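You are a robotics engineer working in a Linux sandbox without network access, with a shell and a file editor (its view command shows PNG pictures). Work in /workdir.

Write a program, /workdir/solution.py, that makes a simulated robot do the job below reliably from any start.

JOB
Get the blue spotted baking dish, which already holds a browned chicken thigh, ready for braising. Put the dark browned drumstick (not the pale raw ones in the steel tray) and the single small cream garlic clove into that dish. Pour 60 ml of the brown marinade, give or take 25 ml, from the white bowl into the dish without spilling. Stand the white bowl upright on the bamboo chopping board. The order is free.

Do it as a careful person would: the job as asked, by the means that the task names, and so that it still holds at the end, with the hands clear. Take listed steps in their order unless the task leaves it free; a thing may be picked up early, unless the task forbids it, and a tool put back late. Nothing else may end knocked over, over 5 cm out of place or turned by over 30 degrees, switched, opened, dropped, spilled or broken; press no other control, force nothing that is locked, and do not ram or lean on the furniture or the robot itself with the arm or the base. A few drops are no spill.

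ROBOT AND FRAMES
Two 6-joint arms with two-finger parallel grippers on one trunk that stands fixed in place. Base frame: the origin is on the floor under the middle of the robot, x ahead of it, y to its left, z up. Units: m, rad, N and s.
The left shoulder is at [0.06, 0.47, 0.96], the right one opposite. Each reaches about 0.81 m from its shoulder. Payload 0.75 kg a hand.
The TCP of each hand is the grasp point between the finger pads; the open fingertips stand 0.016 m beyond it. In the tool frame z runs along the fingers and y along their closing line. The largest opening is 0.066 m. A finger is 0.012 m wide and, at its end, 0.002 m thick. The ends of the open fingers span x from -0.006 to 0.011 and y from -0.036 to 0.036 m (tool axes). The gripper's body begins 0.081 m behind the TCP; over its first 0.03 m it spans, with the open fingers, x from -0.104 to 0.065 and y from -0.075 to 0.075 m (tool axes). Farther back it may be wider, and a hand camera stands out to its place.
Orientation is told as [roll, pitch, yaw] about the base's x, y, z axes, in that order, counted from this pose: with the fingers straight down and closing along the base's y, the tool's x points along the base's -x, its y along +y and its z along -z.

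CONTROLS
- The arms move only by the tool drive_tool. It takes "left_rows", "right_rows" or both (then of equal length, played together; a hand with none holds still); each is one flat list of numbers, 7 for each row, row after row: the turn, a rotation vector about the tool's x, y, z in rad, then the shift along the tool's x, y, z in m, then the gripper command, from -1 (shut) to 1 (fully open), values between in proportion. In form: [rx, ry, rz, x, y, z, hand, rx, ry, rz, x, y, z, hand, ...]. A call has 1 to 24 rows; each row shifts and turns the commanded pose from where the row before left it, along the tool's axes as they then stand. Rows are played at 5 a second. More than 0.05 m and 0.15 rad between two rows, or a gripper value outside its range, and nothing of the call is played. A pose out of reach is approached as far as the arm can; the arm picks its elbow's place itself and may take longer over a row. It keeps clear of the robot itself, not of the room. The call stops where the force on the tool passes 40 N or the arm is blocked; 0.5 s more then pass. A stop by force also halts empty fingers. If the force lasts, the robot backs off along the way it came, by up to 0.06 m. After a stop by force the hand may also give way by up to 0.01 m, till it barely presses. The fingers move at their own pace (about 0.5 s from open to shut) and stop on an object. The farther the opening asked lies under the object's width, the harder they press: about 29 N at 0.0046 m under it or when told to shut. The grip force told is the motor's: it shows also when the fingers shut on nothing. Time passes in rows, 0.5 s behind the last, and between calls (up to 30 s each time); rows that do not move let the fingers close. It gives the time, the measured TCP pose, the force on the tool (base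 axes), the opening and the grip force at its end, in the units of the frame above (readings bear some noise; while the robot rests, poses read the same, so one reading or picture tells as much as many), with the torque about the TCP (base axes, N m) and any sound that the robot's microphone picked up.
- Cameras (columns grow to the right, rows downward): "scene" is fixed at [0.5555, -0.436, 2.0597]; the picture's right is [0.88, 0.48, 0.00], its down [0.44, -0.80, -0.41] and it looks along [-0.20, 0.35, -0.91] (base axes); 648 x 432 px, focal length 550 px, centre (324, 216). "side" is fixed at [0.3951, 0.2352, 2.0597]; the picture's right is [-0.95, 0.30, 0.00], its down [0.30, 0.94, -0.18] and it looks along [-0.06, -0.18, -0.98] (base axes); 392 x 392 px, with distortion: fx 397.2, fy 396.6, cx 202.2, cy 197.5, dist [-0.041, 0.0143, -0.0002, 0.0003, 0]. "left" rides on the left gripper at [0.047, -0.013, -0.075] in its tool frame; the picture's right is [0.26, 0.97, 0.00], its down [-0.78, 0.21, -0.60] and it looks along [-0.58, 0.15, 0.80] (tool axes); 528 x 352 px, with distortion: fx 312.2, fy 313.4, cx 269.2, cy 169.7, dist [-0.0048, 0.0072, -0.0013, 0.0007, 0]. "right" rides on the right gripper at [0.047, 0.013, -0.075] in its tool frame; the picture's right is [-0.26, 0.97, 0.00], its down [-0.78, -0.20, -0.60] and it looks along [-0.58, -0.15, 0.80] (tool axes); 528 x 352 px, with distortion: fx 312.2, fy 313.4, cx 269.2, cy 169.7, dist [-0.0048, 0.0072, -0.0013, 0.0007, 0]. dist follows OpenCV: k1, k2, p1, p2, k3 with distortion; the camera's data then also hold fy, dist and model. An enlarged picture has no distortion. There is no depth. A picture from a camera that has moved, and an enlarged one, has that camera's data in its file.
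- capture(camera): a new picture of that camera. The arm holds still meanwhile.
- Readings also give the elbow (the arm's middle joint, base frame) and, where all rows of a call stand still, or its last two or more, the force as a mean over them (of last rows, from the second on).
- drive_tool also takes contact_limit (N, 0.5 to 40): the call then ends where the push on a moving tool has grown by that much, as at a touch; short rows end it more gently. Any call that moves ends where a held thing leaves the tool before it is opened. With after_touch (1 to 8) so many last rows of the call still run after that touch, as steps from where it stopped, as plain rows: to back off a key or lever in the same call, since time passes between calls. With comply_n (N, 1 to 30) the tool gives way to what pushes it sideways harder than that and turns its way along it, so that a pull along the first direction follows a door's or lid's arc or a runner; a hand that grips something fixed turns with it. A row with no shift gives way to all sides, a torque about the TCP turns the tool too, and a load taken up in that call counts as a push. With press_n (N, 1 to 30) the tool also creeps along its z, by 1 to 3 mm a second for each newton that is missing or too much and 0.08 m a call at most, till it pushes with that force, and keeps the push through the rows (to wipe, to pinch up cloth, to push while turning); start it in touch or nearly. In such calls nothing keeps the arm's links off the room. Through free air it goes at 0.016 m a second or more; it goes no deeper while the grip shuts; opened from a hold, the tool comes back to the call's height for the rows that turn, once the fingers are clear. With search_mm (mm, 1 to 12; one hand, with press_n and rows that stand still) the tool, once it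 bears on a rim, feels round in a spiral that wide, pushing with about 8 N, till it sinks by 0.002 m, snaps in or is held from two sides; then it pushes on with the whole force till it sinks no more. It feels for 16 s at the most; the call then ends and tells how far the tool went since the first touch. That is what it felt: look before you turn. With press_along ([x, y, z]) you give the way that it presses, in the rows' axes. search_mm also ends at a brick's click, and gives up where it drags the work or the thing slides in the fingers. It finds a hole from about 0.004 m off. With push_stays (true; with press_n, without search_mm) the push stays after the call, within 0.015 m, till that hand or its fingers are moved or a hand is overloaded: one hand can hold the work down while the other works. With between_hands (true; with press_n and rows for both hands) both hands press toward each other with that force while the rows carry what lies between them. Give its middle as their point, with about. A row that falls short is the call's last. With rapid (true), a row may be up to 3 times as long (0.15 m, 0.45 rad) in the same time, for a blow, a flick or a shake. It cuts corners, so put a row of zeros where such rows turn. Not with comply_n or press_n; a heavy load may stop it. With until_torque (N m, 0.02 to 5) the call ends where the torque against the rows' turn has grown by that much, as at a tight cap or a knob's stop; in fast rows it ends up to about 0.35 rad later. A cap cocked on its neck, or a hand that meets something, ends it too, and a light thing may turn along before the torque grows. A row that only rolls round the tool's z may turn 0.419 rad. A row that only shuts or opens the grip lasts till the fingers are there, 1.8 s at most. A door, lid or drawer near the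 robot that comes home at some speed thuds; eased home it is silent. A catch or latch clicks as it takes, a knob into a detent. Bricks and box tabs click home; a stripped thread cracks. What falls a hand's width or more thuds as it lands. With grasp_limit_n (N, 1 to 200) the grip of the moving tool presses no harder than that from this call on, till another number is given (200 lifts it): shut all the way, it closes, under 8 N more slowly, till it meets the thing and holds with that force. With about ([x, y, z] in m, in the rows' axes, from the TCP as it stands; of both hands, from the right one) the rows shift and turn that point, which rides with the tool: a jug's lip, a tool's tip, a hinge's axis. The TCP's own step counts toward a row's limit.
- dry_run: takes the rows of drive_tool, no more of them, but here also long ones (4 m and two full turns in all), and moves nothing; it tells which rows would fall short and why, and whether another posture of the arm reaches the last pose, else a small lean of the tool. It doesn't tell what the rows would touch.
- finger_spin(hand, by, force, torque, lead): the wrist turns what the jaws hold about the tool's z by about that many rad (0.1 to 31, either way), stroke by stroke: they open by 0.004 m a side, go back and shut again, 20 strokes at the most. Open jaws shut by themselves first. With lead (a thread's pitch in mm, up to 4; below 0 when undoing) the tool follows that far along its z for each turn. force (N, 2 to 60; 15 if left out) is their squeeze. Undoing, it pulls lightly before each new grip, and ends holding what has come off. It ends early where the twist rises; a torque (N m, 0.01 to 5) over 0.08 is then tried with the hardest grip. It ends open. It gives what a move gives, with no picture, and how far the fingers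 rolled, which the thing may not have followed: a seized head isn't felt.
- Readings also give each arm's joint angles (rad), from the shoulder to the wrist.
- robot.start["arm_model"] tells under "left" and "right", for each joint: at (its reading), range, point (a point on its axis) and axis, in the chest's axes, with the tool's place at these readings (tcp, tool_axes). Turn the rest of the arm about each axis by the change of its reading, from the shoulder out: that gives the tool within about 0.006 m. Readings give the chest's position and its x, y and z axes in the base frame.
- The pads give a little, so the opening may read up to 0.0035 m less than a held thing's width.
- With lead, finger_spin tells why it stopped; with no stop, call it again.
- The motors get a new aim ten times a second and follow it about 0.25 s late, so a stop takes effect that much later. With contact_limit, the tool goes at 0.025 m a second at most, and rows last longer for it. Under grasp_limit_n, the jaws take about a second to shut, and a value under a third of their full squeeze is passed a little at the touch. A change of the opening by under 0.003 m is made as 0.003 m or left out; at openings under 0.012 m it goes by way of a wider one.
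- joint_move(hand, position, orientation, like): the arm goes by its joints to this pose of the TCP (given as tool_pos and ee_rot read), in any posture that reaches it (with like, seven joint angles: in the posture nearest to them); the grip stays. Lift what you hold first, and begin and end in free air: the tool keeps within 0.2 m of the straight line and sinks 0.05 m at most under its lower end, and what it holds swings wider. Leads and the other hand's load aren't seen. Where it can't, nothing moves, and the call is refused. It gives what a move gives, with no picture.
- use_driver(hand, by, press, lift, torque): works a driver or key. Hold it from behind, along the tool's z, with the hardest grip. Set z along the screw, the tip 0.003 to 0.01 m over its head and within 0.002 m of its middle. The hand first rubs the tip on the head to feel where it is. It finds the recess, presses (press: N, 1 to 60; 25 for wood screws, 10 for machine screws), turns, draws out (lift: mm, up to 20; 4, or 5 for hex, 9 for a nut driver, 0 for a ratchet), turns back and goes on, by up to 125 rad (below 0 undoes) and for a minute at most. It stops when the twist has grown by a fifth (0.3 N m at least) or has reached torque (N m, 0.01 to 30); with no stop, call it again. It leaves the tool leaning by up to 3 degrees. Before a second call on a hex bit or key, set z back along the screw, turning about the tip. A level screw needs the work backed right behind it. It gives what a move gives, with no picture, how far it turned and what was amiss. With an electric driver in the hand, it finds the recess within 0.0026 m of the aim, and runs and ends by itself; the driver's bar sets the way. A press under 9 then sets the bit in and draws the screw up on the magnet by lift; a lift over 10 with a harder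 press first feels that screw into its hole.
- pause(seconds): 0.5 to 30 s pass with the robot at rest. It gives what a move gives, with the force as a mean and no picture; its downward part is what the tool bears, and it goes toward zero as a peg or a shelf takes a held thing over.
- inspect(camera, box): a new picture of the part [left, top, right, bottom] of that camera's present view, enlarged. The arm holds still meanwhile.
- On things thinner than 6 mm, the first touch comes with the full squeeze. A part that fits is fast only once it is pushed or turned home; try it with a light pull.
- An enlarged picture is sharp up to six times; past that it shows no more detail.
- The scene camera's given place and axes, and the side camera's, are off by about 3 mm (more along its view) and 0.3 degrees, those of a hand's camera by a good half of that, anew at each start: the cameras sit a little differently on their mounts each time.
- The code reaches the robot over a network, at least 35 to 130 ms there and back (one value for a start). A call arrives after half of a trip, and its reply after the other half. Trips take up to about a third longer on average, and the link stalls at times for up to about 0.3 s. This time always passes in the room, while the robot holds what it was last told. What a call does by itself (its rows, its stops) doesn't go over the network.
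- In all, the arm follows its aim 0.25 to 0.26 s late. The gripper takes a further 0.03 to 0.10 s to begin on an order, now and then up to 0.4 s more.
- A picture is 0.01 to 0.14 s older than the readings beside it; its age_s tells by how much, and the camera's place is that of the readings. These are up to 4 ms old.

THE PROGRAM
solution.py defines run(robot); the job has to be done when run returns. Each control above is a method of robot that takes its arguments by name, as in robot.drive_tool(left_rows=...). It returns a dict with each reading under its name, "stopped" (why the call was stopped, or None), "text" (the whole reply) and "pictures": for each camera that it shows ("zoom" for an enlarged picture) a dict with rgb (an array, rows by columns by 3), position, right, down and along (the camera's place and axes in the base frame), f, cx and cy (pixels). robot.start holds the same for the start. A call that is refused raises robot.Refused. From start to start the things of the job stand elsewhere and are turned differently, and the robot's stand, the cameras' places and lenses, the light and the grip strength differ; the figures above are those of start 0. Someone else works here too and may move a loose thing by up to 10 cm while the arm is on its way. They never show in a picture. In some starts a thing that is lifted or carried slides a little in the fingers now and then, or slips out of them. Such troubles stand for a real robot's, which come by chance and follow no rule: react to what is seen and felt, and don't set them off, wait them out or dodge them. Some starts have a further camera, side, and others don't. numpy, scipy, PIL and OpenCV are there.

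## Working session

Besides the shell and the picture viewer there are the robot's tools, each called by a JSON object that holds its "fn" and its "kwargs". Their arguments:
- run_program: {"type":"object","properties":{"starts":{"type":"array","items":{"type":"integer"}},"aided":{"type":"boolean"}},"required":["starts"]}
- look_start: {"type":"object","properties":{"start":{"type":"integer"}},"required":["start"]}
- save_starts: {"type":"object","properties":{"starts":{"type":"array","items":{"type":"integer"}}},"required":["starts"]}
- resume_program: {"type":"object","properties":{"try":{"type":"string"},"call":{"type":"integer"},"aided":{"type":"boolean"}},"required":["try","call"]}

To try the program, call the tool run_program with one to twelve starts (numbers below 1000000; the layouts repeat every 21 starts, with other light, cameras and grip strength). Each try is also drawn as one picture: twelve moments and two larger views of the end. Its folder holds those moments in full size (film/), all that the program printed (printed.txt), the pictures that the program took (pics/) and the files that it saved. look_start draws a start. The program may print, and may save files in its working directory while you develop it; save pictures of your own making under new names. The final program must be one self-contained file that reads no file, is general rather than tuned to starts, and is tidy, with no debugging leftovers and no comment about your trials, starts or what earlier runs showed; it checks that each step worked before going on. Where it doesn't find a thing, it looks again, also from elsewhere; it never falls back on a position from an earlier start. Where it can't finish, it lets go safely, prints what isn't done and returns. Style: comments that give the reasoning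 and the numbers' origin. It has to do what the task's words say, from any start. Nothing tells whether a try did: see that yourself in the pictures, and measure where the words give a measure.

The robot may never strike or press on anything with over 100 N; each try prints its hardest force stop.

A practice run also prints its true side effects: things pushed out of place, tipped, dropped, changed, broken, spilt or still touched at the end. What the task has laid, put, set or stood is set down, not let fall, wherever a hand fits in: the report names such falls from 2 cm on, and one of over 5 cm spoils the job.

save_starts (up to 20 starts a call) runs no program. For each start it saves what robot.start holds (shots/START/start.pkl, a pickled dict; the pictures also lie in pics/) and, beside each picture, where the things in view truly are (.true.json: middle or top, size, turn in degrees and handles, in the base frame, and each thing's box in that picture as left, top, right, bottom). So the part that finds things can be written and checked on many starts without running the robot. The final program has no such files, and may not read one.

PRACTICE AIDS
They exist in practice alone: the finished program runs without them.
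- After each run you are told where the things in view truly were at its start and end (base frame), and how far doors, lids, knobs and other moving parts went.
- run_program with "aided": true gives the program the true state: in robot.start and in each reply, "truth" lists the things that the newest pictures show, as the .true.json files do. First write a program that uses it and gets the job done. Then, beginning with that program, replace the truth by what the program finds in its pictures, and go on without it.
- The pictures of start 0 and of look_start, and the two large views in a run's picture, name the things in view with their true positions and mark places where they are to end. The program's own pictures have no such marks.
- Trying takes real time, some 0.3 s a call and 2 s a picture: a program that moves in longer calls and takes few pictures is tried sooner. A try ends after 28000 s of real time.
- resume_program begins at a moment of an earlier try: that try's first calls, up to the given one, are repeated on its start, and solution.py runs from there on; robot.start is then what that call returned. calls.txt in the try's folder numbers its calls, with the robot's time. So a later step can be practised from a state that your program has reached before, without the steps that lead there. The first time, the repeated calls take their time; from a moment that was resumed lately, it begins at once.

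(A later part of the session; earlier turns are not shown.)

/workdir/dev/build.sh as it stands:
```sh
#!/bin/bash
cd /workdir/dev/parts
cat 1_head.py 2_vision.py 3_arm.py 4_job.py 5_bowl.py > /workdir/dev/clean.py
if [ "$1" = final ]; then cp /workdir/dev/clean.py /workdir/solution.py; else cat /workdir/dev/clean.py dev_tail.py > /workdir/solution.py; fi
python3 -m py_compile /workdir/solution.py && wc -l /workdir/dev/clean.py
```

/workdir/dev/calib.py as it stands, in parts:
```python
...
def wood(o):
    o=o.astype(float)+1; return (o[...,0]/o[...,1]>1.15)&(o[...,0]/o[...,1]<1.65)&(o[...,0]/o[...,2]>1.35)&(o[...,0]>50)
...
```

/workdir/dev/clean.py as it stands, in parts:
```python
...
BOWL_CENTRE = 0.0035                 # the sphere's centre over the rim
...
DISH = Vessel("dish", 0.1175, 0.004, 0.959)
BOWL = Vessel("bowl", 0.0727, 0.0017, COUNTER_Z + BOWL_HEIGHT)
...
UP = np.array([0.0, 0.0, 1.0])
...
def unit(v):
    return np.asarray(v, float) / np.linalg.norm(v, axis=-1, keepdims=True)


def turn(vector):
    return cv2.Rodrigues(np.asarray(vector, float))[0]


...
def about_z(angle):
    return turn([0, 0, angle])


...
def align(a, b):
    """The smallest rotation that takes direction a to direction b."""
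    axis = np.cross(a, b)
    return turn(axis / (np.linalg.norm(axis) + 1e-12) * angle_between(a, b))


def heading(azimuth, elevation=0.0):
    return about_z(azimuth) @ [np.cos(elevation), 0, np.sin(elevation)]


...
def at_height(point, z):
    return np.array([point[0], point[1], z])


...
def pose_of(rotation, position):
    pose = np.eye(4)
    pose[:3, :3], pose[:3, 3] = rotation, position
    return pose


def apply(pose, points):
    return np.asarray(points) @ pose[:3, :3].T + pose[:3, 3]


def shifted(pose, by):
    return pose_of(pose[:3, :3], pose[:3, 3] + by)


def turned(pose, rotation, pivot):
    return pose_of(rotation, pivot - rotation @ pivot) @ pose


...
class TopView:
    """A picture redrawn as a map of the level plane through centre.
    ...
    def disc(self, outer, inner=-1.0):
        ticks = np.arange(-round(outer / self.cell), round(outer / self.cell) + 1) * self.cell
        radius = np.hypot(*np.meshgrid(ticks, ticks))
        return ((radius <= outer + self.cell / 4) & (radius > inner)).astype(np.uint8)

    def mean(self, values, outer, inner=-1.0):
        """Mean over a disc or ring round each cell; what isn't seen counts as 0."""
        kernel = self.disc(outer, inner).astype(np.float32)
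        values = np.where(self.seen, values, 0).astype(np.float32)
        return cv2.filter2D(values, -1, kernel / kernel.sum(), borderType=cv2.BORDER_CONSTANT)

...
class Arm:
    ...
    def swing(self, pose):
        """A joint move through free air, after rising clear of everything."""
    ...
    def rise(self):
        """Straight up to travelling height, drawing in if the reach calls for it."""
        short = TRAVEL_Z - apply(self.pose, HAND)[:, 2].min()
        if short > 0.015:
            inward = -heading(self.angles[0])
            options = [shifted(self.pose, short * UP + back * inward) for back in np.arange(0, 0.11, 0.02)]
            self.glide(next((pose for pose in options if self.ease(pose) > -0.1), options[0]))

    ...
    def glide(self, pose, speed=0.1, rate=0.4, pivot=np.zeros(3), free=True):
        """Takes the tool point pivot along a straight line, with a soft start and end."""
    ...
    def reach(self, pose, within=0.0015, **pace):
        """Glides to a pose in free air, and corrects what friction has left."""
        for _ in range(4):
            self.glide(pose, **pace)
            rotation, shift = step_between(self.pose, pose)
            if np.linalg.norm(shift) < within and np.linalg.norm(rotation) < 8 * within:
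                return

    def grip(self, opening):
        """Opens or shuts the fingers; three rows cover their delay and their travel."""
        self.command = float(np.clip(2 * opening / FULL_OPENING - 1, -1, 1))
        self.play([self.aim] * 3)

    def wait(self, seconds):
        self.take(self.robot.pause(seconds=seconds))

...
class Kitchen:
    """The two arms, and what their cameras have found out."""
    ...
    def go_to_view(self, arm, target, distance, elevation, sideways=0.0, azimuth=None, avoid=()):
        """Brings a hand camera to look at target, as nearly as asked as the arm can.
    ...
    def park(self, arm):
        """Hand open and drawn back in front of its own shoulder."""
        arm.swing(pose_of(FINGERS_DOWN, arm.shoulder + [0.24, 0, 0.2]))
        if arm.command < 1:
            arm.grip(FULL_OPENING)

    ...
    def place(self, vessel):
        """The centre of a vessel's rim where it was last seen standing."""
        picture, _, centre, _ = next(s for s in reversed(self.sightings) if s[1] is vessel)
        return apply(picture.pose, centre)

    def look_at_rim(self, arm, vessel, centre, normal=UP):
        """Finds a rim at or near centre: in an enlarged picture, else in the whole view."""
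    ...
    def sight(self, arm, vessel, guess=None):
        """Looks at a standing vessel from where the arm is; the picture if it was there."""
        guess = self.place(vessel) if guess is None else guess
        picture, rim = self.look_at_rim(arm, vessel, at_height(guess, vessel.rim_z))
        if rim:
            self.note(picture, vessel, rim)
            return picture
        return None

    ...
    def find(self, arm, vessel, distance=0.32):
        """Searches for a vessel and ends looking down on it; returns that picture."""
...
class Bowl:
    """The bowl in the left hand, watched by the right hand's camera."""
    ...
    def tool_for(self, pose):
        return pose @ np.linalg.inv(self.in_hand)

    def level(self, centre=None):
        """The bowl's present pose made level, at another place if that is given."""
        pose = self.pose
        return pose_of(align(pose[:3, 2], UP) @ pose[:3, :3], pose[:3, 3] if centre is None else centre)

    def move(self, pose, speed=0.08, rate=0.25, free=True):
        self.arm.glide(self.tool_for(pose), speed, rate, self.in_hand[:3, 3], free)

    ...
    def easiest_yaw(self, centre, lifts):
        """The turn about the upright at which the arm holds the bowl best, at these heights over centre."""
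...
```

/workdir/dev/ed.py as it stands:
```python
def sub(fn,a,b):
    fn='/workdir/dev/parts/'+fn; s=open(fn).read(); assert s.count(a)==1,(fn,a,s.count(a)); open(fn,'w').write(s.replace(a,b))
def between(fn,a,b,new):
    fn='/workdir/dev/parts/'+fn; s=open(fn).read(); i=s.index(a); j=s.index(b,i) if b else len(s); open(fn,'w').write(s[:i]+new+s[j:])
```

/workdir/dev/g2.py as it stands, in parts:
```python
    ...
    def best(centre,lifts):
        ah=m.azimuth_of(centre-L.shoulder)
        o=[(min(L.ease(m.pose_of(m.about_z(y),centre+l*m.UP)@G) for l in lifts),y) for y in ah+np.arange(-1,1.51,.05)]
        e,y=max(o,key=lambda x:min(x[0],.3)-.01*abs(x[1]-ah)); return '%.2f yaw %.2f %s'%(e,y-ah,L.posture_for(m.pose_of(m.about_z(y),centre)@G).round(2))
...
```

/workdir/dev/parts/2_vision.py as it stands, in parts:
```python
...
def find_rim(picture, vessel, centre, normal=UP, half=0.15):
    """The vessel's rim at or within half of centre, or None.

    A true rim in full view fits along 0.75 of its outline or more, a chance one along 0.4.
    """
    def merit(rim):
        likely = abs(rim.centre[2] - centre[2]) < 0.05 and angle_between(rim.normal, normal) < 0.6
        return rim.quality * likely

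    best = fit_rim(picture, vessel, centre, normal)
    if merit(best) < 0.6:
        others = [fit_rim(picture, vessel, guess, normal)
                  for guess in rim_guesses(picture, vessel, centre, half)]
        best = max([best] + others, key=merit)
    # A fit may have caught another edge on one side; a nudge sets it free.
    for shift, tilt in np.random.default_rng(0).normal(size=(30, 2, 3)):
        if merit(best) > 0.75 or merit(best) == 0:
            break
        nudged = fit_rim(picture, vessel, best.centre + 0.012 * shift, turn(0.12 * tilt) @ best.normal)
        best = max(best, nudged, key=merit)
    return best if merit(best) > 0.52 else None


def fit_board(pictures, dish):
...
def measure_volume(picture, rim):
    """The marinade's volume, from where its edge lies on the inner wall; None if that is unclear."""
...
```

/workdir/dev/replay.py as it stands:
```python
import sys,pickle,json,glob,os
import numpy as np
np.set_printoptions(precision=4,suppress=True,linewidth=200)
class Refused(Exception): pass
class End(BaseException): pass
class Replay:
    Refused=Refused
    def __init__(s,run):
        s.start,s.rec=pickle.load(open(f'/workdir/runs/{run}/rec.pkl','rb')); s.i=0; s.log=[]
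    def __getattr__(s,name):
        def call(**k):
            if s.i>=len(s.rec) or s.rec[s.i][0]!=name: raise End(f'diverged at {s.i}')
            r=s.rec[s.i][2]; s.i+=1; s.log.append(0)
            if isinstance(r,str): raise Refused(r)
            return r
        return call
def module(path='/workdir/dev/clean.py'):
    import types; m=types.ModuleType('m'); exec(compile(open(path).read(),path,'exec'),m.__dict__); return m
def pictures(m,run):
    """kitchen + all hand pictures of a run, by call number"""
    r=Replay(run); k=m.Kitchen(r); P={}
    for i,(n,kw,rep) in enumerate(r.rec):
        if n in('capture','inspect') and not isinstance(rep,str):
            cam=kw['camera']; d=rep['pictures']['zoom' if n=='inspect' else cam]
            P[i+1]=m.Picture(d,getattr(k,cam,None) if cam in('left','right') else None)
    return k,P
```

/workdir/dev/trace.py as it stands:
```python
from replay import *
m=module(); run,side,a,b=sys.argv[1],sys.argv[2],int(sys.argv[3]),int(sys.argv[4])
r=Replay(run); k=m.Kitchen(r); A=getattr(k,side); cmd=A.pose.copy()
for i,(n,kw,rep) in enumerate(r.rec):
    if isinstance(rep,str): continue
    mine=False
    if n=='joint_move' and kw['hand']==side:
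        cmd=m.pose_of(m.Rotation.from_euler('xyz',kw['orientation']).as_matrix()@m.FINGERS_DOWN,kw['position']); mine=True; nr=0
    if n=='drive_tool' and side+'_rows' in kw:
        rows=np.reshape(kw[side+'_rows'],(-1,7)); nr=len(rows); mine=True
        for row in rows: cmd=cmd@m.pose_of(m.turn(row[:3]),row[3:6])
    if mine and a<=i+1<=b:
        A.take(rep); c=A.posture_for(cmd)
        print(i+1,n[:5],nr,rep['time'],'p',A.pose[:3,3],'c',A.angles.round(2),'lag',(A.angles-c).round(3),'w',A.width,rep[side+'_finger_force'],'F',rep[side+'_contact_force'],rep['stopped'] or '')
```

```bash
cd /workdir/dev; python3 - <<'E'
from ed import *
sub('2_vision.py','''    return best if merit(best) > 0.52 else None

''','''    # Where it is expected, a rim may be half hidden.
    return best if merit(best) > (0.52 if np.linalg.norm(best.centre - centre) < 0.04 else 0.7) else None


def is_the_one(picture, vessel, rim):
    """Pots and lids are round too; but the bowl holds marinade, and the dish stands on wood."""
    if vessel is BOWL:
        return measure_volume(picture, rim) is not None
    view = TopView(picture, rim.centre, 0.16, 0.004)
    return view.wood[view.disc(0.16, 0.125) > 0].mean() > 0.15

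''')
sub('4_job.py','''        picture, rim = self.look_at_rim(arm, vessel, at_height(guess, vessel.rim_z))
        if rim:
''','''        picture, rim = self.look_at_rim(arm, vessel, at_height(guess, vessel.rim_z))
        if rim and is_the_one(picture, vessel, rim):
''')
E
./build.sh
cat > exp1.py <<'E'

GR=[(55,13,.005,0),(35,17,.002,-.008),(45,16,.001,-.012),(35,17,.006,-.008),(40,20,-.002,-.008),(25,17,.001,-.006)]
def mk(lean,below,s,t):
    lean,below=np.radians([lean,below])
    o=np.array([0,np.cos(below),-np.sin(below)]); a=turn(-lean*o)@[0,-np.sin(below),-np.cos(below)]; x=np.cross(o,a)
    return pose_of(np.c_[x,o,a],BOWL_CENTRE*UP+BOWL.radius*o+s*a+t*x)
def run(robot):
    kitchen=Kitchen(robot); arm,eye=kitchen.left,kitchen.right
    kitchen.park(arm); kitchen.find(eye,DISH)
    for sw in(-.9,.9): kitchen.go_to_view(eye,kitchen.place(DISH),.33,1.,sw) and kitchen.sight(eye,DISH)
    kitchen.park(eye); kitchen.find(arm,BOWL,.28)
    for sw in(-.9,.9): kitchen.go_to_view(arm,kitchen.place(BOWL),.28,1.,sw) and kitchen.sight(arm,BOWL)
    for n,g in enumerate(GR[1:]+GR[:1]):
        G=mk(*g); b=Bowl(kitchen); b.in_hand=np.linalg.inv(G)
        def show(tag):
            P=b.pose; pic,rim=kitchen.look_at_rim(eye,BOWL,P[:3,3],P[:3,2])
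            if not rim: print('  ',tag,'not seen',arm.width); return
            true=pose_of(align(P[:3,2],rim.normal)@P[:3,:3],rim.centre); b.in_hand=np.linalg.inv(arm.pose)@true
            N=G@b.in_hand; tip=apply(np.linalg.inv(b.in_hand),[[0,0,.016]])[0]
            print('  ',tag,'q%.2f'%rim.quality,'w',arm.width,'c',(N[:3,3]*1e3).round(1),'tilt',np.degrees(np.arcsin(N[:2,2])).round(1),'tip depth %.1f'%(-1e3*tip[2]),'z %.4f'%rim.centre[2],'world',np.degrees(rim.normal[:2]).round(1),'V',round(measure_volume(pic,rim) or 0))
        if n: kitchen.sight(eye,BOWL)
        c=at_height(kitchen.place(BOWL),BOWL.rim_z); yaw=about_z(b.easiest_yaw(c,(0,.16)))
        out=unit(-G[:3,2]+UP)
        at=lambda o: shifted(b.tool_for(pose_of(yaw,c)),yaw@out*o)
        arm.swing(shifted(at(.05),.1*UP)); arm.grip(.05)
        if n==0: kitchen.go_to_view(eye,c+.03*UP,.34,.95,avoid=[at(0)]); kitchen.sight(eye,BOWL)
        arm.reach(at(.055)); arm.reach(at(0),within=.002,speed=.03); print('GRIP',g); show('open ')
        arm.grip(0); print('   force',robot.log[-1][2]['left_finger_force']); show('shut '); O=b.level(c)
        b.move(shifted(O,.025*UP),speed=.02); show('lift ')
        b.move(shifted(O,.025*UP)); b.move(shifted(O,.08*UP),speed=.05); show('high ')
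        for d in([0,-.06,0],[0,0,0],[.05,0,0],[0,0,0]): b.move(shifted(O,.08*UP+d),speed=.08)
        show('moved')
        H=shifted(O,.08*UP); way=O[:3,:3]@heading(-2.3)
        b.move(turned(H,turn(np.cross(UP,way)*.3),H[:3,3])); arm.wait(2); show('tilt '); b.move(H); arm.wait(2); show('back ')
        b.move(shifted(O,.015*UP),speed=.04); show('low  '); b.move(shifted(O,.015*UP)); b.move(shifted(O,-.004*UP),speed=.02,free=False); show('down ')
        arm.grip(.04); show('free '); arm.glide(shifted(arm.pose,yaw@out*.055),speed=.04); arm.rise()
E
cat clean.py exp1.py dev_tail.py > ../solution.py; grep -h -o '"\?right_finger_force.\{0,12\}' ../runs/*/printed.txt | head -3; for r in ../runs/*; do echo $r $(grep -o 'w 0.0[0-9]* [0-9.]*' $r/log.txt 2>/dev/null | awk '{print $3}' | sort -n | tail -1); done
```

```text
1407 /workdir/dev/clean.py
right_finger_force', 'right_jo
right_finger_force: 0.1
right_finger_force: 0.1
../runs/003_start5
../runs/004_start5
../runs/005_start3
../runs/005_start5
../runs/006_start10 23.2
../runs/007_start18
../runs/007_start5
../runs/008_start4 33.7
../runs/009_start0
../runs/009_start8
../runs/010_start0
../runs/010_start4cat: dev_tail.py: No such file or directory
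```

```bash
cd /workdir/dev; cat clean.py exp1.py parts/dev_tail.py > ../solution.py; python3 -m py_compile ../solution.py; for r in ../runs/005* ../runs/007*; do echo $r; grep -h "shut\|w 0.0[0-4]" $r/log.txt | head -2 | cut -c1-150; done; python3 trace.py 009_start8 right 20 60 | grep -o "w 0.0[0-9]* [0-9.]*" | sort | uniq | head -5
```

```text
../runs/005_start3
../runs/005_start5
../runs/007_start18
../runs/007_start5
w 0.0125 20.6
w 0.0125 21.3
w 0.0125 22.0
w 0.0394 0.0
w 0.0394 0.1grep: ../runs/005_start3/log.txt: No such file or directory
grep: ../runs/005_start5/log.txt: No such file or directory
```

{"fn": "run_program", "kwargs": {"starts": [0,8,10]}}

```text
start 0: the program ran to its end; ended at 276 s after 225 calls; force stops 0; side effects: none; picture: runs/011_start0/film.png
truly, at the start (base frame, m): browned chicken drumstick middle [0.58, -0.191, 0.94], turned -90.0 degrees; spotted baking dish middle [0.45, 0.0, 0.939], turned -105.0 degrees; garlic clove middle [0.42, -0.2, 0.924], turned -90.0 degrees; marinade bowl middle [0.407, 0.343, 0.934], turned 171.0 degrees; chopping board top [0.51, -0.03, 0.918], turned -90.0 degrees; kitchen scale tare button middle [0.384, -0.695, 0.919], slid to -0.0 (shut 0.0, open 0.002); browned chicken thigh middle [0.434, 0.039, 0.946], turned -90.0 degrees; mug middle [0.42, -0.83, 0.947], turned -60.0 degrees; kitchen scale middle [0.47, -0.64, 0.909], turned -90.0 degrees; rice cup middle [0.4, -0.46, 0.926], turned -90.0 degrees; bamboo chopping board middle [0.515, -0.032, 0.914], turned -92.0 degrees; mug middle [0.43, -0.96, 0.947], turned -150.0 degrees
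truly, at the end (base frame, m): browned chicken drumstick middle [0.58, -0.191, 0.94], turned -90.0 degrees; spotted baking dish middle [0.45, 0.0, 0.939], turned -105.0 degrees; garlic clove middle [0.42, -0.2, 0.924], turned -90.0 degrees; marinade bowl middle [0.415, 0.337, 0.934], turned -159.0 degrees; chopping board top [0.51, -0.03, 0.918], turned -90.0 degrees; marinated chicken thigh middle [0.659, 0.319, 0.919]; browned chicken thigh middle [0.434, 0.039, 0.946], turned -90.0 degrees; hob four zone key middle [0.629, 0.59, 0.906], slid to -0.0 (shut 0.0, open 0.002); hob three zone key middle [0.629, 0.63, 0.906], slid to -0.0 (shut 0.0, open 0.002); oven temperature dial middle [0.293, 0.552, 0.806], turned to 0.0 degrees (shut 0.0, open 260.0); marinated chicken drumstick middle [0.751, 0.306, 0.92]; hob two zone key middle [0.629, 0.67, 0.906], slid to -0.0 (shut 0.0, open 0.002); top drawer middle [0.555, 0.227, 0.78], slid to 0.0 (shut 0.0, open 0.475); steel tray middle [0.785, 0.312, 0.917], turned -90.0 degrees; bamboo chopping board middle [0.515, -0.032, 0.914], turned -92.0 degrees; hob one zone key middle [0.629, 0.71, 0.906], slid to -0.0 (shut 0.0, open 0.002)
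truly, parts that move: kitchen scale tare button slides from 0 (shut) to 2 (open) mm: -0 at the start, -0 to -0 on the way, -0 at the end; oven temperature dial turns from 0 (shut) to 260 (open) degrees: 0 at the start, 0 to 0 on the way, 0 at the end; hob four zone key slides from 0 (shut) to 2 (open) mm: -0 at the start, -0 to -0 on the way, -0 at the end; hob three zone key slides from 0 (shut) to 2 (open) mm: -0 at the start, -0 to -0 on the way, -0 at the end; top drawer slides from 0 (shut) to 475 (open) mm: 0 at the start, 0 to 0 on the way, 0 at the end; hob two zone key slides from 0 (shut) to 2 (open) mm: -0 at the start, -0 to -0 on the way, -0 at the end; hob one zone key slides from 0 (shut) to 2 (open) mm: -0 at the start, -0 to -0 on the way, -0 at the end; second drawer slides from 0 (shut) to 475 (open) mm: 0 at the start, 0 to 0 on the way, 0 at the end

start 8: the program ran to its end; ended at 36 s after 32 calls; force stops 0; side effects: none; picture: runs/011_start8/film.png
truly, at the start (base frame, m): browned chicken drumstick middle [0.53, -0.291, 0.94], turned -90.0 degrees; spotted baking dish middle [0.4, -0.1, 0.939], turned -105.0 degrees; garlic clove middle [0.37, -0.3, 0.924], turned -90.0 degrees; marinade bowl middle [0.373, 0.33, 0.934], turned -51.0 degrees; chopping board top [0.46, -0.13, 0.918], turned -90.0 degrees; browned chicken thigh middle [0.384, -0.061, 0.946], turned -90.0 degrees; bamboo chopping board middle [0.465, -0.132, 0.914], turned -92.0 degrees; oven temperature dial middle [0.243, 0.452, 0.806], turned to 0.0 degrees (shut 0.0, open 260.0); hob four zone key middle [0.579, 0.49, 0.906], slid to -0.0 (shut 0.0, open 0.002); hob three zone key middle [0.579, 0.53, 0.906], slid to -0.0 (shut 0.0,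 open 0.002); hob two zone key middle [0.579, 0.57, 0.906], slid to -0.0 (shut 0.0, open 0.002); hob one zone key middle [0.579, 0.61, 0.906], slid to -0.0 (shut 0.0, open 0.002); rice cup middle [0.35, -0.56, 0.926], turned -90.0 degrees; hob plus key middle [0.579, 0.67, 0.906], slid to -0.0 (shut 0.0, open 0.002); hob minus key middle [0.579, 0.71, 0.906], slid to -0.0 (shut 0.0, open 0.002)
truly, at the end (base frame, m): browned chicken drumstick middle [0.53, -0.291, 0.94], turned -90.0 degrees; spotted baking dish middle [0.4, -0.1, 0.939], turned -105.0 degrees; garlic clove middle [0.37, -0.3, 0.924], turned -90.0 degrees; marinade bowl middle [0.395, 0.356, 0.934], turned -39.0 degrees; chopping board top [0.46, -0.13, 0.918], turned -90.0 degrees; hob four zone key middle [0.579, 0.49, 0.906], slid to -0.0 (shut 0.0, open 0.002); hob three zone key middle [0.579, 0.53, 0.906], slid to -0.0 (shut 0.0, open 0.002); hob two zone key middle [0.579, 0.57, 0.906], slid to -0.0 (shut 0.0, open 0.002); oven temperature dial middle [0.243, 0.452, 0.806], turned to 0.0 degrees (shut 0.0, open 260.0); marinated chicken thigh middle [0.609, 0.219, 0.919]; hob one zone key middle [0.579, 0.61, 0.906], slid to -0.0 (shut 0.0, open 0.002); browned chicken thigh middle [0.384, -0.061, 0.946], turned -90.0 degrees; hob plus key middle [0.579, 0.67, 0.906], slid to -0.0 (shut 0.0, open 0.002); marinated chicken drumstick middle [0.701, 0.206, 0.92]; hob minus key middle [0.579, 0.71, 0.906], slid to -0.0 (shut 0.0, open 0.002); top drawer middle [0.505, 0.127, 0.78], slid to 0.0 (shut 0.0, open 0.475)
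truly, parts that move: oven temperature dial turns from 0 (shut) to 260 (open) degrees: 0 at the start, 0 to 0 on the way, 0 at the end; hob four zone key slides from 0 (shut) to 2 (open) mm: -0 at the start, -0 to -0 on the way, -0 at the end; hob three zone key slides from 0 (shut) to 2 (open) mm: -0 at the start, -0 to -0 on the way, -0 at the end; hob two zone key slides from 0 (shut) to 2 (open) mm: -0 at the start, -0 to -0 on the way, -0 at the end; hob one zone key slides from 0 (shut) to 2 (open) mm: -0 at the start, -0 to -0 on the way, -0 at the end; hob plus key slides from 0 (shut) to 2 (open) mm: -0 at the start, -0 to -0 on the way, -0 at the end; hob minus key slides from 0 (shut) to 2 (open) mm: -0 at the start, -0 to -0 on the way, -0 at the end; top drawer slides from 0 (shut) to 475 (open) mm: 0 at the start, 0 to 0 on the way, 0 at the end
CRASH

start 10: the program ran to its end; ended at 265 s after 233 calls; force stops 0; side effects: none; picture: runs/011_start10/film.png
truly, at the start (base frame, m): browned chicken drumstick middle [0.53, -0.291, 0.94], turned -90.0 degrees; spotted baking dish middle [0.4, -0.1, 0.939], turned -105.0 degrees; garlic clove middle [0.37, -0.3, 0.924], turned -90.0 degrees; marinade bowl middle [0.419, 0.292, 0.934], turned 41.0 degrees; chopping board top [0.46, -0.13, 0.918], turned -90.0 degrees; browned chicken thigh middle [0.384, -0.06, 0.946], turned -90.0 degrees; bamboo chopping board middle [0.465, -0.131, 0.914], turned -92.0 degrees; hob four zone key middle [0.579, 0.49, 0.906], slid to -0.0 (shut 0.0, open 0.002); hob three zone key middle [0.579, 0.53, 0.906], slid to -0.0 (shut 0.0, open 0.002); hob two zone key middle [0.579, 0.57, 0.906], slid to -0.0 (shut 0.0, open 0.002); rice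 cup middle [0.35, -0.56, 0.926], turned -90.0 degrees; hob one zone key middle [0.579, 0.61, 0.906], slid to -0.0 (shut 0.0, open 0.002); hob plus key middle [0.579, 0.67, 0.906], slid to -0.0 (shut 0.0, open 0.002); hob minus key middle [0.579, 0.71, 0.906], slid to -0.0 (shut 0.0, open 0.002)
truly, at the end (base frame, m): browned chicken drumstick middle [0.53, -0.291, 0.94], turned -90.0 degrees; spotted baking dish middle [0.4, -0.1, 0.939], turned -105.0 degrees; garlic clove middle [0.37, -0.3, 0.924], turned -90.0 degrees; marinade bowl middle [0.422, 0.284, 0.934], turned 40.0 degrees; chopping board top [0.46, -0.13, 0.918], turned -90.0 degrees; hob four zone key middle [0.579, 0.49, 0.906], slid to -0.0 (shut 0.0, open 0.002); marinated chicken thigh middle [0.609, 0.219, 0.919]; hob three zone key middle [0.579, 0.53, 0.906], slid to -0.0 (shut 0.0, open 0.002); hob two zone key middle [0.579, 0.57, 0.906], slid to -0.0 (shut 0.0, open 0.002); browned chicken thigh middle [0.384, -0.06, 0.946], turned -90.0 degrees; marinated chicken drumstick middle [0.701, 0.207, 0.92]; hob one zone key middle [0.579, 0.61, 0.906], slid to -0.0 (shut 0.0, open 0.002); steel tray middle [0.735, 0.212, 0.917], turned -90.0 degrees; oven temperature dial middle [0.243, 0.452, 0.806], turned to 0.0 degrees (shut 0.0, open 260.0); hob plus key middle [0.579, 0.67, 0.906], slid to -0.0 (shut 0.0, open 0.002); top drawer middle [0.505, 0.127, 0.78], slid to 0.0 (shut 0.0, open 0.475)
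truly, parts that move: hob four zone key slides from 0 (shut) to 2 (open) mm: -0 at the start, -0 to -0 on the way, -0 at the end; hob three zone key slides from 0 (shut) to 2 (open) mm: -0 at the start, -0 to -0 on the way, -0 at the end; hob two zone key slides from 0 (shut) to 2 (open) mm: -0 at the start, -0 to -0 on the way, -0 at the end; hob one zone key slides from 0 (shut) to 2 (open) mm: -0 at the start, -0 to -0 on the way, -0 at the end; hob plus key slides from 0 (shut) to 2 (open) mm: -0 at the start, -0 to -0 on the way, -0 at the end; hob minus key slides from 0 (shut) to 2 (open) mm: -0 at the start, -0 to -0 on the way, -0 at the end; oven temperature dial turns from 0 (shut) to 260 (open) degrees: 0 at the start, 0 to 0 on the way, 0 at the end; top drawer slides from 0 (shut) to 475 (open) mm: 0 at the start, 0 to 0 on the way, 0 at the end
```

```bash
cd /workdir; for s in 0 10; do grep -v "sight" runs/011_start$s/log.txt | grep -v "low \|down \|high \|tilt  q" | cut -c1-130; done; tail -22 runs/011_start8/log.txt | cut -c1-200
```

```text
   REFUSED joint_move it found no way there; nothing moved
GRIP (35, 17, 0.002, -0.008)
   open  q0.84 w 0.0499 c [-1.5 -1.1 -0.7] tilt [0.6 0.2] tip depth 26.2 z 0.9683 world [0.3 0.2] V 166
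   force 28.8
   shut  q0.81 w 0.0102 c [9.8 2.1 3.1] tilt [3.5 3.7] tip depth 25.9 z 0.9709 world [4.5 2.4] V 161
   lift  q0.84 w 0.0102 c [ 9.4  1.2 -0.1] tilt [2.2 1.4] tip depth 25.5 z 0.9830 world [-1.4 -2.5] V 165
   moved q0.80 w 0.0102 c [ 8.1 -0.9  0.5] tilt [1.5 0.9] tip depth 26.7 z 1.0471 world [-0.1 -0.1] V 165
   back  q0.81 w 0.0102 c [ 8.1 -1.3  0.6] tilt [1.5 0.6] tip depth 27.1 z 1.0524 world [-0.5  0.1] V 165
   free  q0.84 w 0.0403 c [9.9 0.6 0.3] tilt [2.5 0.7] tip depth 26.6 z 0.9692 world [0.5 0.2] V 165
GRIP (45, 16, 0.001, -0.012)
   open  q0.84 w 0.0502 c [ 0.8 -0.1 -0.7] tilt [0.3 0.1] tip depth 19.0 z 0.9688 world [0.3 0.2] V 166
   force 28.7
   shut  q0.84 w 0.009 c [14.3  2.2  3.4] tilt [1.4 4.1] tip depth 18.3 z 0.9711 world [2.7 2.9] V 216
   lift  q0.85 w 0.009 c [13.6  2.4 -0.7] tilt [-0.1  1.9] tip depth 17.1 z 0.9810 world [-1.9 -2.2] V 152
   moved q0.85 w 0.0037 c [14.2  0.  -9.4] tilt [-2.3 -3.1] tip depth 14.5 z 1.0375 world [-3.6 -3.2] V 163
   back  q0.77 w 0.0037 c [14.2 -0.6 -8.5] tilt [-2.4 -2.9] tip depth 15.2 z 1.0486 world [-0.3 -0.3] V 164
   free  q0.87 w 0.0403 c [16.8 -0.1 -7.9] tilt [-1.4 -2.7] tip depth 15.4 z 0.9690 world [0.3 0.3] V 164
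GRIP (35, 17, 0.006, -0.008)
   open  q0.87 w 0.0502 c [0.4 1.  1.2] tilt [-0.   0.4] tip depth 31.4 z 0.9683 world [0.2 0.3] V 165
   force 29.2
   shut  q0.81 w 0.0121 c [7.6 2.7 3.1] tilt [2.5 1.6] tip depth 31.5 z 0.9700 world [2.8 0.6] V 149
   lift  q0.89 w 0.0112 c [  6.4  -1.  -10.4] tilt [-4.2 -8.3] tip depth 30.4 z 0.9739 world [-8.2 -6.7] V 161
   moved q0.79 w 0.0112 c [ 4.4 -4.1 -9.9] tilt [-5.2 -9.3] tip depth 32.8 z 1.0511 world [-0.8 -0.2] V 165
   back  q0.78 w 0.0112 c [ 4.7 -4.4 -9.7] tilt [-5.3 -9.2] tip depth 33.1 z 1.0514 world [-0.2  0.3] V 164
   free  q0.88 w 0.04 c [  6.3  -1.5 -10.6] tilt [-4.8 -9.3] tip depth 31.5 z 0.9683 world [0.1 0.4] V 165
GRIP (40, 20, -0.002, -0.008)
   open  q0.86 w 0.0502 c [-0.2  0.3  0.9] tilt [0.3 0.5] tip depth 26.8 z 0.9687 world [0.2 0.3] V 165
   force 28.9
   shut  q0.83 w 0.0124 c [4.5 1.6 2.7] tilt [1.5 1.9] tip depth 26.9 z 0.9698 world [1.9 1.2] V 144
   lift  q0.89 w 0.0124 c [ 4.6 -0.7 -8.8] tilt [-5.  -6.4] tip depth 26.0 z 0.9742 world [-8.4 -6.1] V 161
   moved q0.77 w 0.0124 c [ 3.1 -4.4 -7.7] tilt [-5.5 -6.8] tip depth 28.2 z 1.0466 world [-0.1 -0.3] V 163
   back  q0.76 w 0.0124 c [ 3.1 -4.4 -7.7] tilt [-5.6 -6.9] tip depth 28.3 z 1.0486 world [-0.  -0.4] V 163
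   free  q0.86 w 0.0406 c [ 4.3 -2.1 -7.9] tilt [-4.8 -7. ] tip depth 27.7 z 0.9686 world [0.1 0.3] V 165
GRIP (25, 17, 0.001, -0.006)
   open  q0.90 w 0.0505 c [-1.4  0.7 -0.4] tilt [-0.2  0.1] tip depth 29.6 z 0.9684 world [0.1 0.3] V 166
   force 29.3
   shut  q0.80 w 0.0109 c [12.1  2.6  4.3] tilt [7.5 3.7] tip depth 29.9 z 0.9722 world [8.2 1.2] V 163
   lift  q0.90 w 0.0112 c [ 3.1 -0.3 -6. ] tilt [ 6.1 -6.2] tip depth 29.9 z 0.9738 world [-3.9 -9.4] V 145
   moved q0.74 w 0.0115 c [ 0.8 -4.  -5.9] tilt [ 5.5 -8.3] tip depth 32.8 z 1.0479 world [ 0.2 -0. ] V 163
   back  q0.76 w 0.0115 c [ 0.7 -3.9 -6.2] tilt [ 5.5 -8.3] tip depth 32.4 z 1.0523 world [-0.1  0.1] V 164
   free  q0.85 w 0.0403 c [ 1.8 -1.  -7.2] tilt [ 5.8 -8.6] tip depth 31.3 z 0.9682 world [0.  0.3] V 166
GRIP (55, 13, 0.005, 0)
   open  q0.83 w 0.0502 c [ 0.2 -0.5 -0. ] tilt [ 0.3 -0.1] tip depth 24.6 z 0.9692 world [0.3 0.2] V 164
   force 29.3
   shut  q0.76 w 0.013 c [-5.4  7.3  3.9] tilt [-0.6  4.9] tip depth 23.4 z 0.9718 world [2.1 4.7] V 144
   lift  q0.79 w 0.013 c [-5.6  7.2  3.4] tilt [-0.5  5.1] tip depth 22.7 z 0.9857 world [ 0.4 -0.7] V 166
   moved q0.75 w 0.013 c [-6.4  4.9  3.3] tilt [-0.9  4.6] tip depth 23.2 z 1.0470 world [ 0.1 -0.5] V 161
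   back  q0.73 w 0.013 c [-6.3  4.2  2.9] tilt [-0.9  4.2] tip depth 23.1 z 1.0512 world [-0.3  0.2] V 163
   free  q0.80 w 0.0397 c [-4.2  6.4  2.6] tilt [-0.6  3.8] tip depth 23.3 z 0.9691 world [0.3 0.2] V 164
calls 225 time 275.6 cpu 8.416929483
GRIP (35, 17, 0.002, -0.008)
   open  q0.85 w 0.05 c [4.5 1.5 1. ] tilt [-0.2 -0.1] tip depth 28.6 z 0.9683 world [0.6 0.2] V 114
   force 23.0
   shut  q0.81 w 0.0119 c [4.  2.3 0.5] tilt [-0.2 -0.2] tip depth 28.2 z 0.9683 world [0.4 0.6] V 115
   lift  q0.79 w 0.0104 c [ -0.9  -0.6 -11.9] tilt [-5.8 -9.9] tip depth 28.7 z 0.9747 world [-8.9 -6.1] V 115
   moved q0.80 w 0.0108 c [  0.    0.7 -13.2] tilt [ -5.9 -11.4] tip depth 28.7 z 1.0488 world [-0.3 -0.4] V 116
   back  q0.82 w 0.0108 c [ -0.1   0.8 -13.2] tilt [ -5.8 -11.5] tip depth 28.7 z 1.0497 world [-0.5 -0.3] V 115
   free  q0.81 w 0.0396 c [ -1.1   1.  -13. ] tilt [ -5.3 -11.3] tip depth 28.5 z 0.9683 world [0.4 0.4] V 114
GRIP (45, 16, 0.001, -0.012)
   open  q0.80 w 0.0497 c [-1.5 -0.3 -0.6] tilt [0.7 0.3] tip depth 18.7 z 0.9686 world [0.6 0.1] V 114
   force 22.4
   shut  q0.78 w 0.0104 c [6.8 2.4 0.9] tilt [0.8 2.1] tip depth 18.2 z 0.9692 world [1.8 1.5] V 115
   lift  q0.75 w 0.0104 c [ 6.4  1.7 -0.9] tilt [0.3 0.6] tip depth 18.3 z 0.9855 world [-1.  -1.7] V 104
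   moved q0.80 w 0.0104 c [ 7.1  1.9 -0.9] tilt [-0.2  0. ] tip depth 19.0 z 1.0468 world [-0.6 -0.1] V 115
   back  q0.78 w 0.0104 c [ 7.4  2.  -1.4] tilt [-0.2 -0.2] tip depth 18.9 z 1.0497 world [-1.1 -0.6] V 116
   free  q0.81 w 0.0403 c [ 5.1  1.3 -1.9] tilt [ 0.8 -0.4] tip depth 18.3 z 0.9683 world [0.4 0.2] V 114
GRIP (35, 17, 0.006, -0.008)
   open  q0.77 w 0.0504 c [-1.8 -0.5  0.4] tilt [0.2 0.4] tip depth 30.5 z 0.9685 world [0.4 0.2] V 114
   force 22.8
   shut  q0.79 w 0.0112 c [ 1.   2.3 -1.5] tilt [ 0.7 -0. ] tip depth 28.9 z 0.9688 world [ 0.4 -0.1] V 114
   lift  q0.82 w 0.0104 c [ 1.4 -0.2 -9.6] tilt [-1.9 -6.3] tip depth 28.7 z 0.9779 world [-4.3 -5.1] V 114
   moved q0.78 w 0.0104 c [  2.   -0.2 -10.4] tilt [-2.  -7.6] tip depth 29.4 z 1.0466 world [-0.8 -0.3] V 115
   back  q0.77 w 0.0104 c [  2.2  -0.  -11.1] tilt [-2.1 -7.8] tip depth 28.8 z 1.0468 world [-0.5 -0.4] V 116
   free  q0.81 w 0.0403 c [  0.7   0.  -10.8] tilt [-1.3 -7.9] tip depth 29.0 z 0.9685 world [0.3 0.2] V 115
GRIP (40, 20, -0.002, -0.008)
   open  q0.80 w 0.0504 c [ 0.8 -0.8 -0.4] tilt [0.4 0.2] tip depth 25.9 z 0.9685 world [0.4 0.1] V 114
   force 22.9
   shut  q0.80 w 0.0108 c [-0.1  3.   1.3] tilt [-0.2  2.2] tip depth 25.4 z 0.9696 world [1.1 2.3] V 116
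   lift  q0.77 w 0.0112 c [-2.9 -0.  -7.4] tilt [-2.6 -5.2] tip depth 26.0 z 0.9757 world [-4.9 -6.4] V 115
   moved q0.80 w 0.0112 c [-1.9  0.7 -8.7] tilt [-2.6 -6.6] tip depth 26.2 z 1.0491 world [-0.3 -0.2] V 115
   back  q0.81 w 0.0112 c [-2.1  0.6 -8.9] tilt [-2.6 -6.7] tip depth 26.0 z 1.0490 world [-0.4 -0.5] V 116
   free  q0.84 w 0.0403 c [-4.   0.6 -9.6] tilt [-2.1 -6.9] tip depth 25.5 z 0.9686 world [0.3 0.2] V 115
GRIP (25, 17, 0.001, -0.006)
   open  q0.80 w 0.0504 c [-0.1 -0.6  0. ] tilt [-0.   0.3] tip depth 29.8 z 0.9686 world [0.3 0.2] V 115
   force 23.2
   shut  q0.80 w 0.0112 c [0.4 2.6 0.2] tilt [0.6 0.7] tip depth 29.3 z 0.9688 world [1.  0.7] V 116
   lift  q0.81 w 0.0101 c [ 0.2  0.  -6.3] tilt [-0.2 -5. ] tip depth 29.5 z 0.9779 world [-2.8 -5.1] V 116
   moved q0.80 w 0.0104 c [ 0.5  0.2 -7.2] tilt [ 0.2 -6.3] tip depth 29.9 z 1.0482 world [ 0.3 -0.4] V 115
   back  q0.80 w 0.0104 c [ 0.5  0.2 -7.9] tilt [ 0.1 -6.6] tip depth 29.6 z 1.0476 world [-0.7 -0.9] V 115
   free  q0.85 w 0.0403 c [-1.3  0.4 -7.6] tilt [ 0.6 -6.9] tip depth 30.0 z 0.9686 world [0.3 0.2] V 114
GRIP (55, 13, 0.005, 0)
   open  q0.78 w 0.0504 c [-0.9  0.1  0.9] tilt [0.2 0.5] tip depth 24.8 z 0.9689 world [ 0.4 -0.1] V 114
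   force 23.3
   shut  q0.80 w 0.0144 c [-11.1   5.9   1.1] tilt [-0.8  3. ] tip depth 22.8 z 0.9704 world [0.8 2.5] V 115
   lift  q0.75 w 0.0148 c [-11.5   3.5  -4.8] tilt [-1.9 -1.7] tip depth 22.7 z 0.9759 world [-3.1 -3.9] V 114
   moved q0.83 w 0.0137 c [ -2.6  -0.4 -31.4] tilt [-10.7 -22.4] tip depth 23.5 z 1.0216 world [-18.7  -9.8] V 90
   back  q0.78 w 0.0137 c [ -1.8   1.7 -32.4] tilt [-10.9 -22.9] tip depth 22.4 z 1.0458 world [-0.1 -0.6] V 116
   free  q0.82 w 0.0396 c [ -3.   -1.9 -31.9] tilt [-10.6 -23.1] tip depth 24.5 z 0.9686 world [0.2 0.2] V 103
calls 233 time 264.9 cpu 4.865208874
         ~~~~^^^^^
  File "solution.py", line 1437, in run
    b.move(shifted(O,.025*UP)); b.move(shifted(O,.08*UP),speed=.05); show('high ')
                                ~~~~~~^^^^^^^^^^^^^^^^^^^^^^^^^^^^^
  File "solution.py", line 1129, in move
    self.arm.glide(self.tool_for(pose), speed, rate, self.in_hand[:3, 3], free)
    ~~~~~~~~~~~~~~^^^^^^^^^^^^^^^^^^^^^^^^^^^^^^^^^^^^^^^^^^^^^^^^^^^^^^^^^^^^^
  File "solution.py", line 689, in glide
    self.follow([shifted(turned(start, turn(rotation * s), first), (last - first) * s)
    ~~~~~~~~~~~^^^^^^^^^^^^^^^^^^^^^^^^^^^^^^^^^^^^^^^^^^^^^^^^^^^^^^^^^^^^^^^^^^^^^^^
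                 for s in t * t * (3 - 2 * t)], free)
                 ^^^^^^^^^^^^^^^^^^^^^^^^^^^^^^^^^^^^
  File "solution.py", line 677, in follow
    self.play(aims)
    ~~~~~~~~~^^^^^^
  File "solution.py", line 659, in play
    self.check(reply)
    ~~~~~~~~~~^^^^^^^
  File "solution.py", line 643, in check
    raise Trouble(f"the {self.side} arm was stopped: {reply['stopped']}")
<run_path>.Trouble: the left arm was stopped: stopped in row 6 (left hand): the held thing left the tool; the commanded pose is now the measured one
calls 32 time 35.9 cpu 0.804540185
```

```bash
cd /workdir; grep -v "sight" runs/011_start8/log.txt | head -12 | cut -c1-420; cd dev; python3 trace.py 011_start8 left 20 40; ls ../runs/011_start8/film ../runs/011_start8/pics | head -40; cat ../runs/011_start8/printed.txt | tail -5 | cut -c1-300
```

```text
GRIP (35, 17, 0.002, -0.008)
   open  q0.82 w 0.0499 c [ 0.8 -3.5 -0.1] tilt [-0.1  0.6] tip depth 26.6 z 0.9683 world [-0.   0.5] V 161
   force 21.1
   shut  q0.84 w 0.0109 c [10.  -7.8  0.6] tilt [0.1 0.8] tip depth 27.0 z 0.9684 world [0.2 0.4] V 136
   lift  q0.94 w 0.0109 c [  7.7 -10.2 -11.3] tilt [-6.  -7.4] tip depth 26.7 z 0.9734 world [-8.1 -5.8] V 145
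   STOPPED 32 time: 35.9
left_tool_pos: [0.4083, 0.397, 1.0459]
left_ee_rot: [-0.523, -0.45, -0.136]
left_contact_force: [0.0, -1.3, 0.5]
left_torque: [0.16, -0.04, 0.05]
left_width: 0.0
left_finger_force: 14.8
21 drive 5 22.6 p [0.4001 0.3988 1.0098] c [ 0.09 -0.08  2.   -0.71  0.91  0.76] lag [-0.007 -0.01   0.006  0.008 -0.004 -0.009] w 0.0499 0.1 F [0.3, -0.1, 6.4] 
22 drive 10 25.2 p [0.4153 0.3835 0.9559] c [ 0.04  0.06  2.06 -0.83  0.75  0.91] lag [-0.001  0.001 -0.001  0.003 -0.001 -0.003] w 0.0499 0.1 F [1.2, 0.5, 6.5] 
23 drive 2 26.2 p [0.4155 0.3882 0.9551] c [ 0.05  0.06  2.06 -0.83  0.75  0.9 ] lag [-0.     0.036 -0.005 -0.003  0.001  0.007] w 0.0499 0.1 F [13.9, 0.2, -1.6] 
24 drive 2 27.2 p [0.4129 0.3879 0.9581] c [ 0.05  0.04  2.07 -0.82  0.75  0.9 ] lag [ 0.004  0.029 -0.001  0.001  0.002  0.   ] w 0.0499 0.0 F [13.2, 1.8, -2.3] 
25 drive 2 28.2 p [0.4141 0.3862 0.9578] c [ 0.04  0.04  2.06 -0.83  0.75  0.9 ] lag [ 0.003 -0.001  0.012  0.005  0.    -0.004] w 0.0499 0.1 F [-12.3, -0.3, -1.6] 
27 drive 3 30.2 p [0.4142 0.3854 0.9575] c [ 0.04  0.05  2.06 -0.82  0.75  0.9 ] lag [-0.     0.001  0.011  0.008 -0.001 -0.003] w 0.0109 21.1 F [-10.9, 0.8, 0.0] 
29 drive 7 32.3 p [0.4053 0.3976 0.9756] c [ 0.08 -0.01  2.04 -0.74  0.84  0.85] lag [-0.004  0.04   0.018  0.013 -0.003  0.013] w 0.0109 21.2 F [1.4, -1.8, -15.7] 
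31 drive 4 33.7 p [0.4089 0.4    0.9805] c [ 0.13  0.07  1.94 -0.73  1.01  0.76] lag [-0.003  0.002  0.022  0.018 -0.01   0.014] w 0.0109 21.2 F [-12.7, -2.2, -6.8] 
32 drive 6 35.9 p [0.4083 0.397  1.0459] c [ 0.12 -0.01  1.8  -0.68  1.16  0.6 ] lag [-0.003  0.025  0.019  0.008 -0.011 -0.005] w 0.0 14.8 F [0.0, -1.3, 0.5] stopped in row 6 (left hand): the held thing left the tool; the commanded pose is now the measured one
../runs/011_start8/film:
00_0s.png
01_7s.png
02_7s.png
03_13s.png
04_19s.png
05_19s.png
06_25s.png
07_25s.png
08_30s.png
09_36s.png
10_36s.png
11_36s.png

../runs/011_start8/pics:
000_left.json
000_left.png
000_right.json
000_right.png
000_scene.json
000_scene.png
000_side.json
000_side.png
002_side.json
002_side.png
004_zoom.json
004_zoom.png
006_zoom.json
006_zoom.png
009_zoom.json
009_zoom.png
011_side.json
011_side.png
013_zoom.json
013_zoom.png
016_zoom.json
016_zoom.png
018_zoom.json
018_zoom.png
023_zoom.json
CRASH
```

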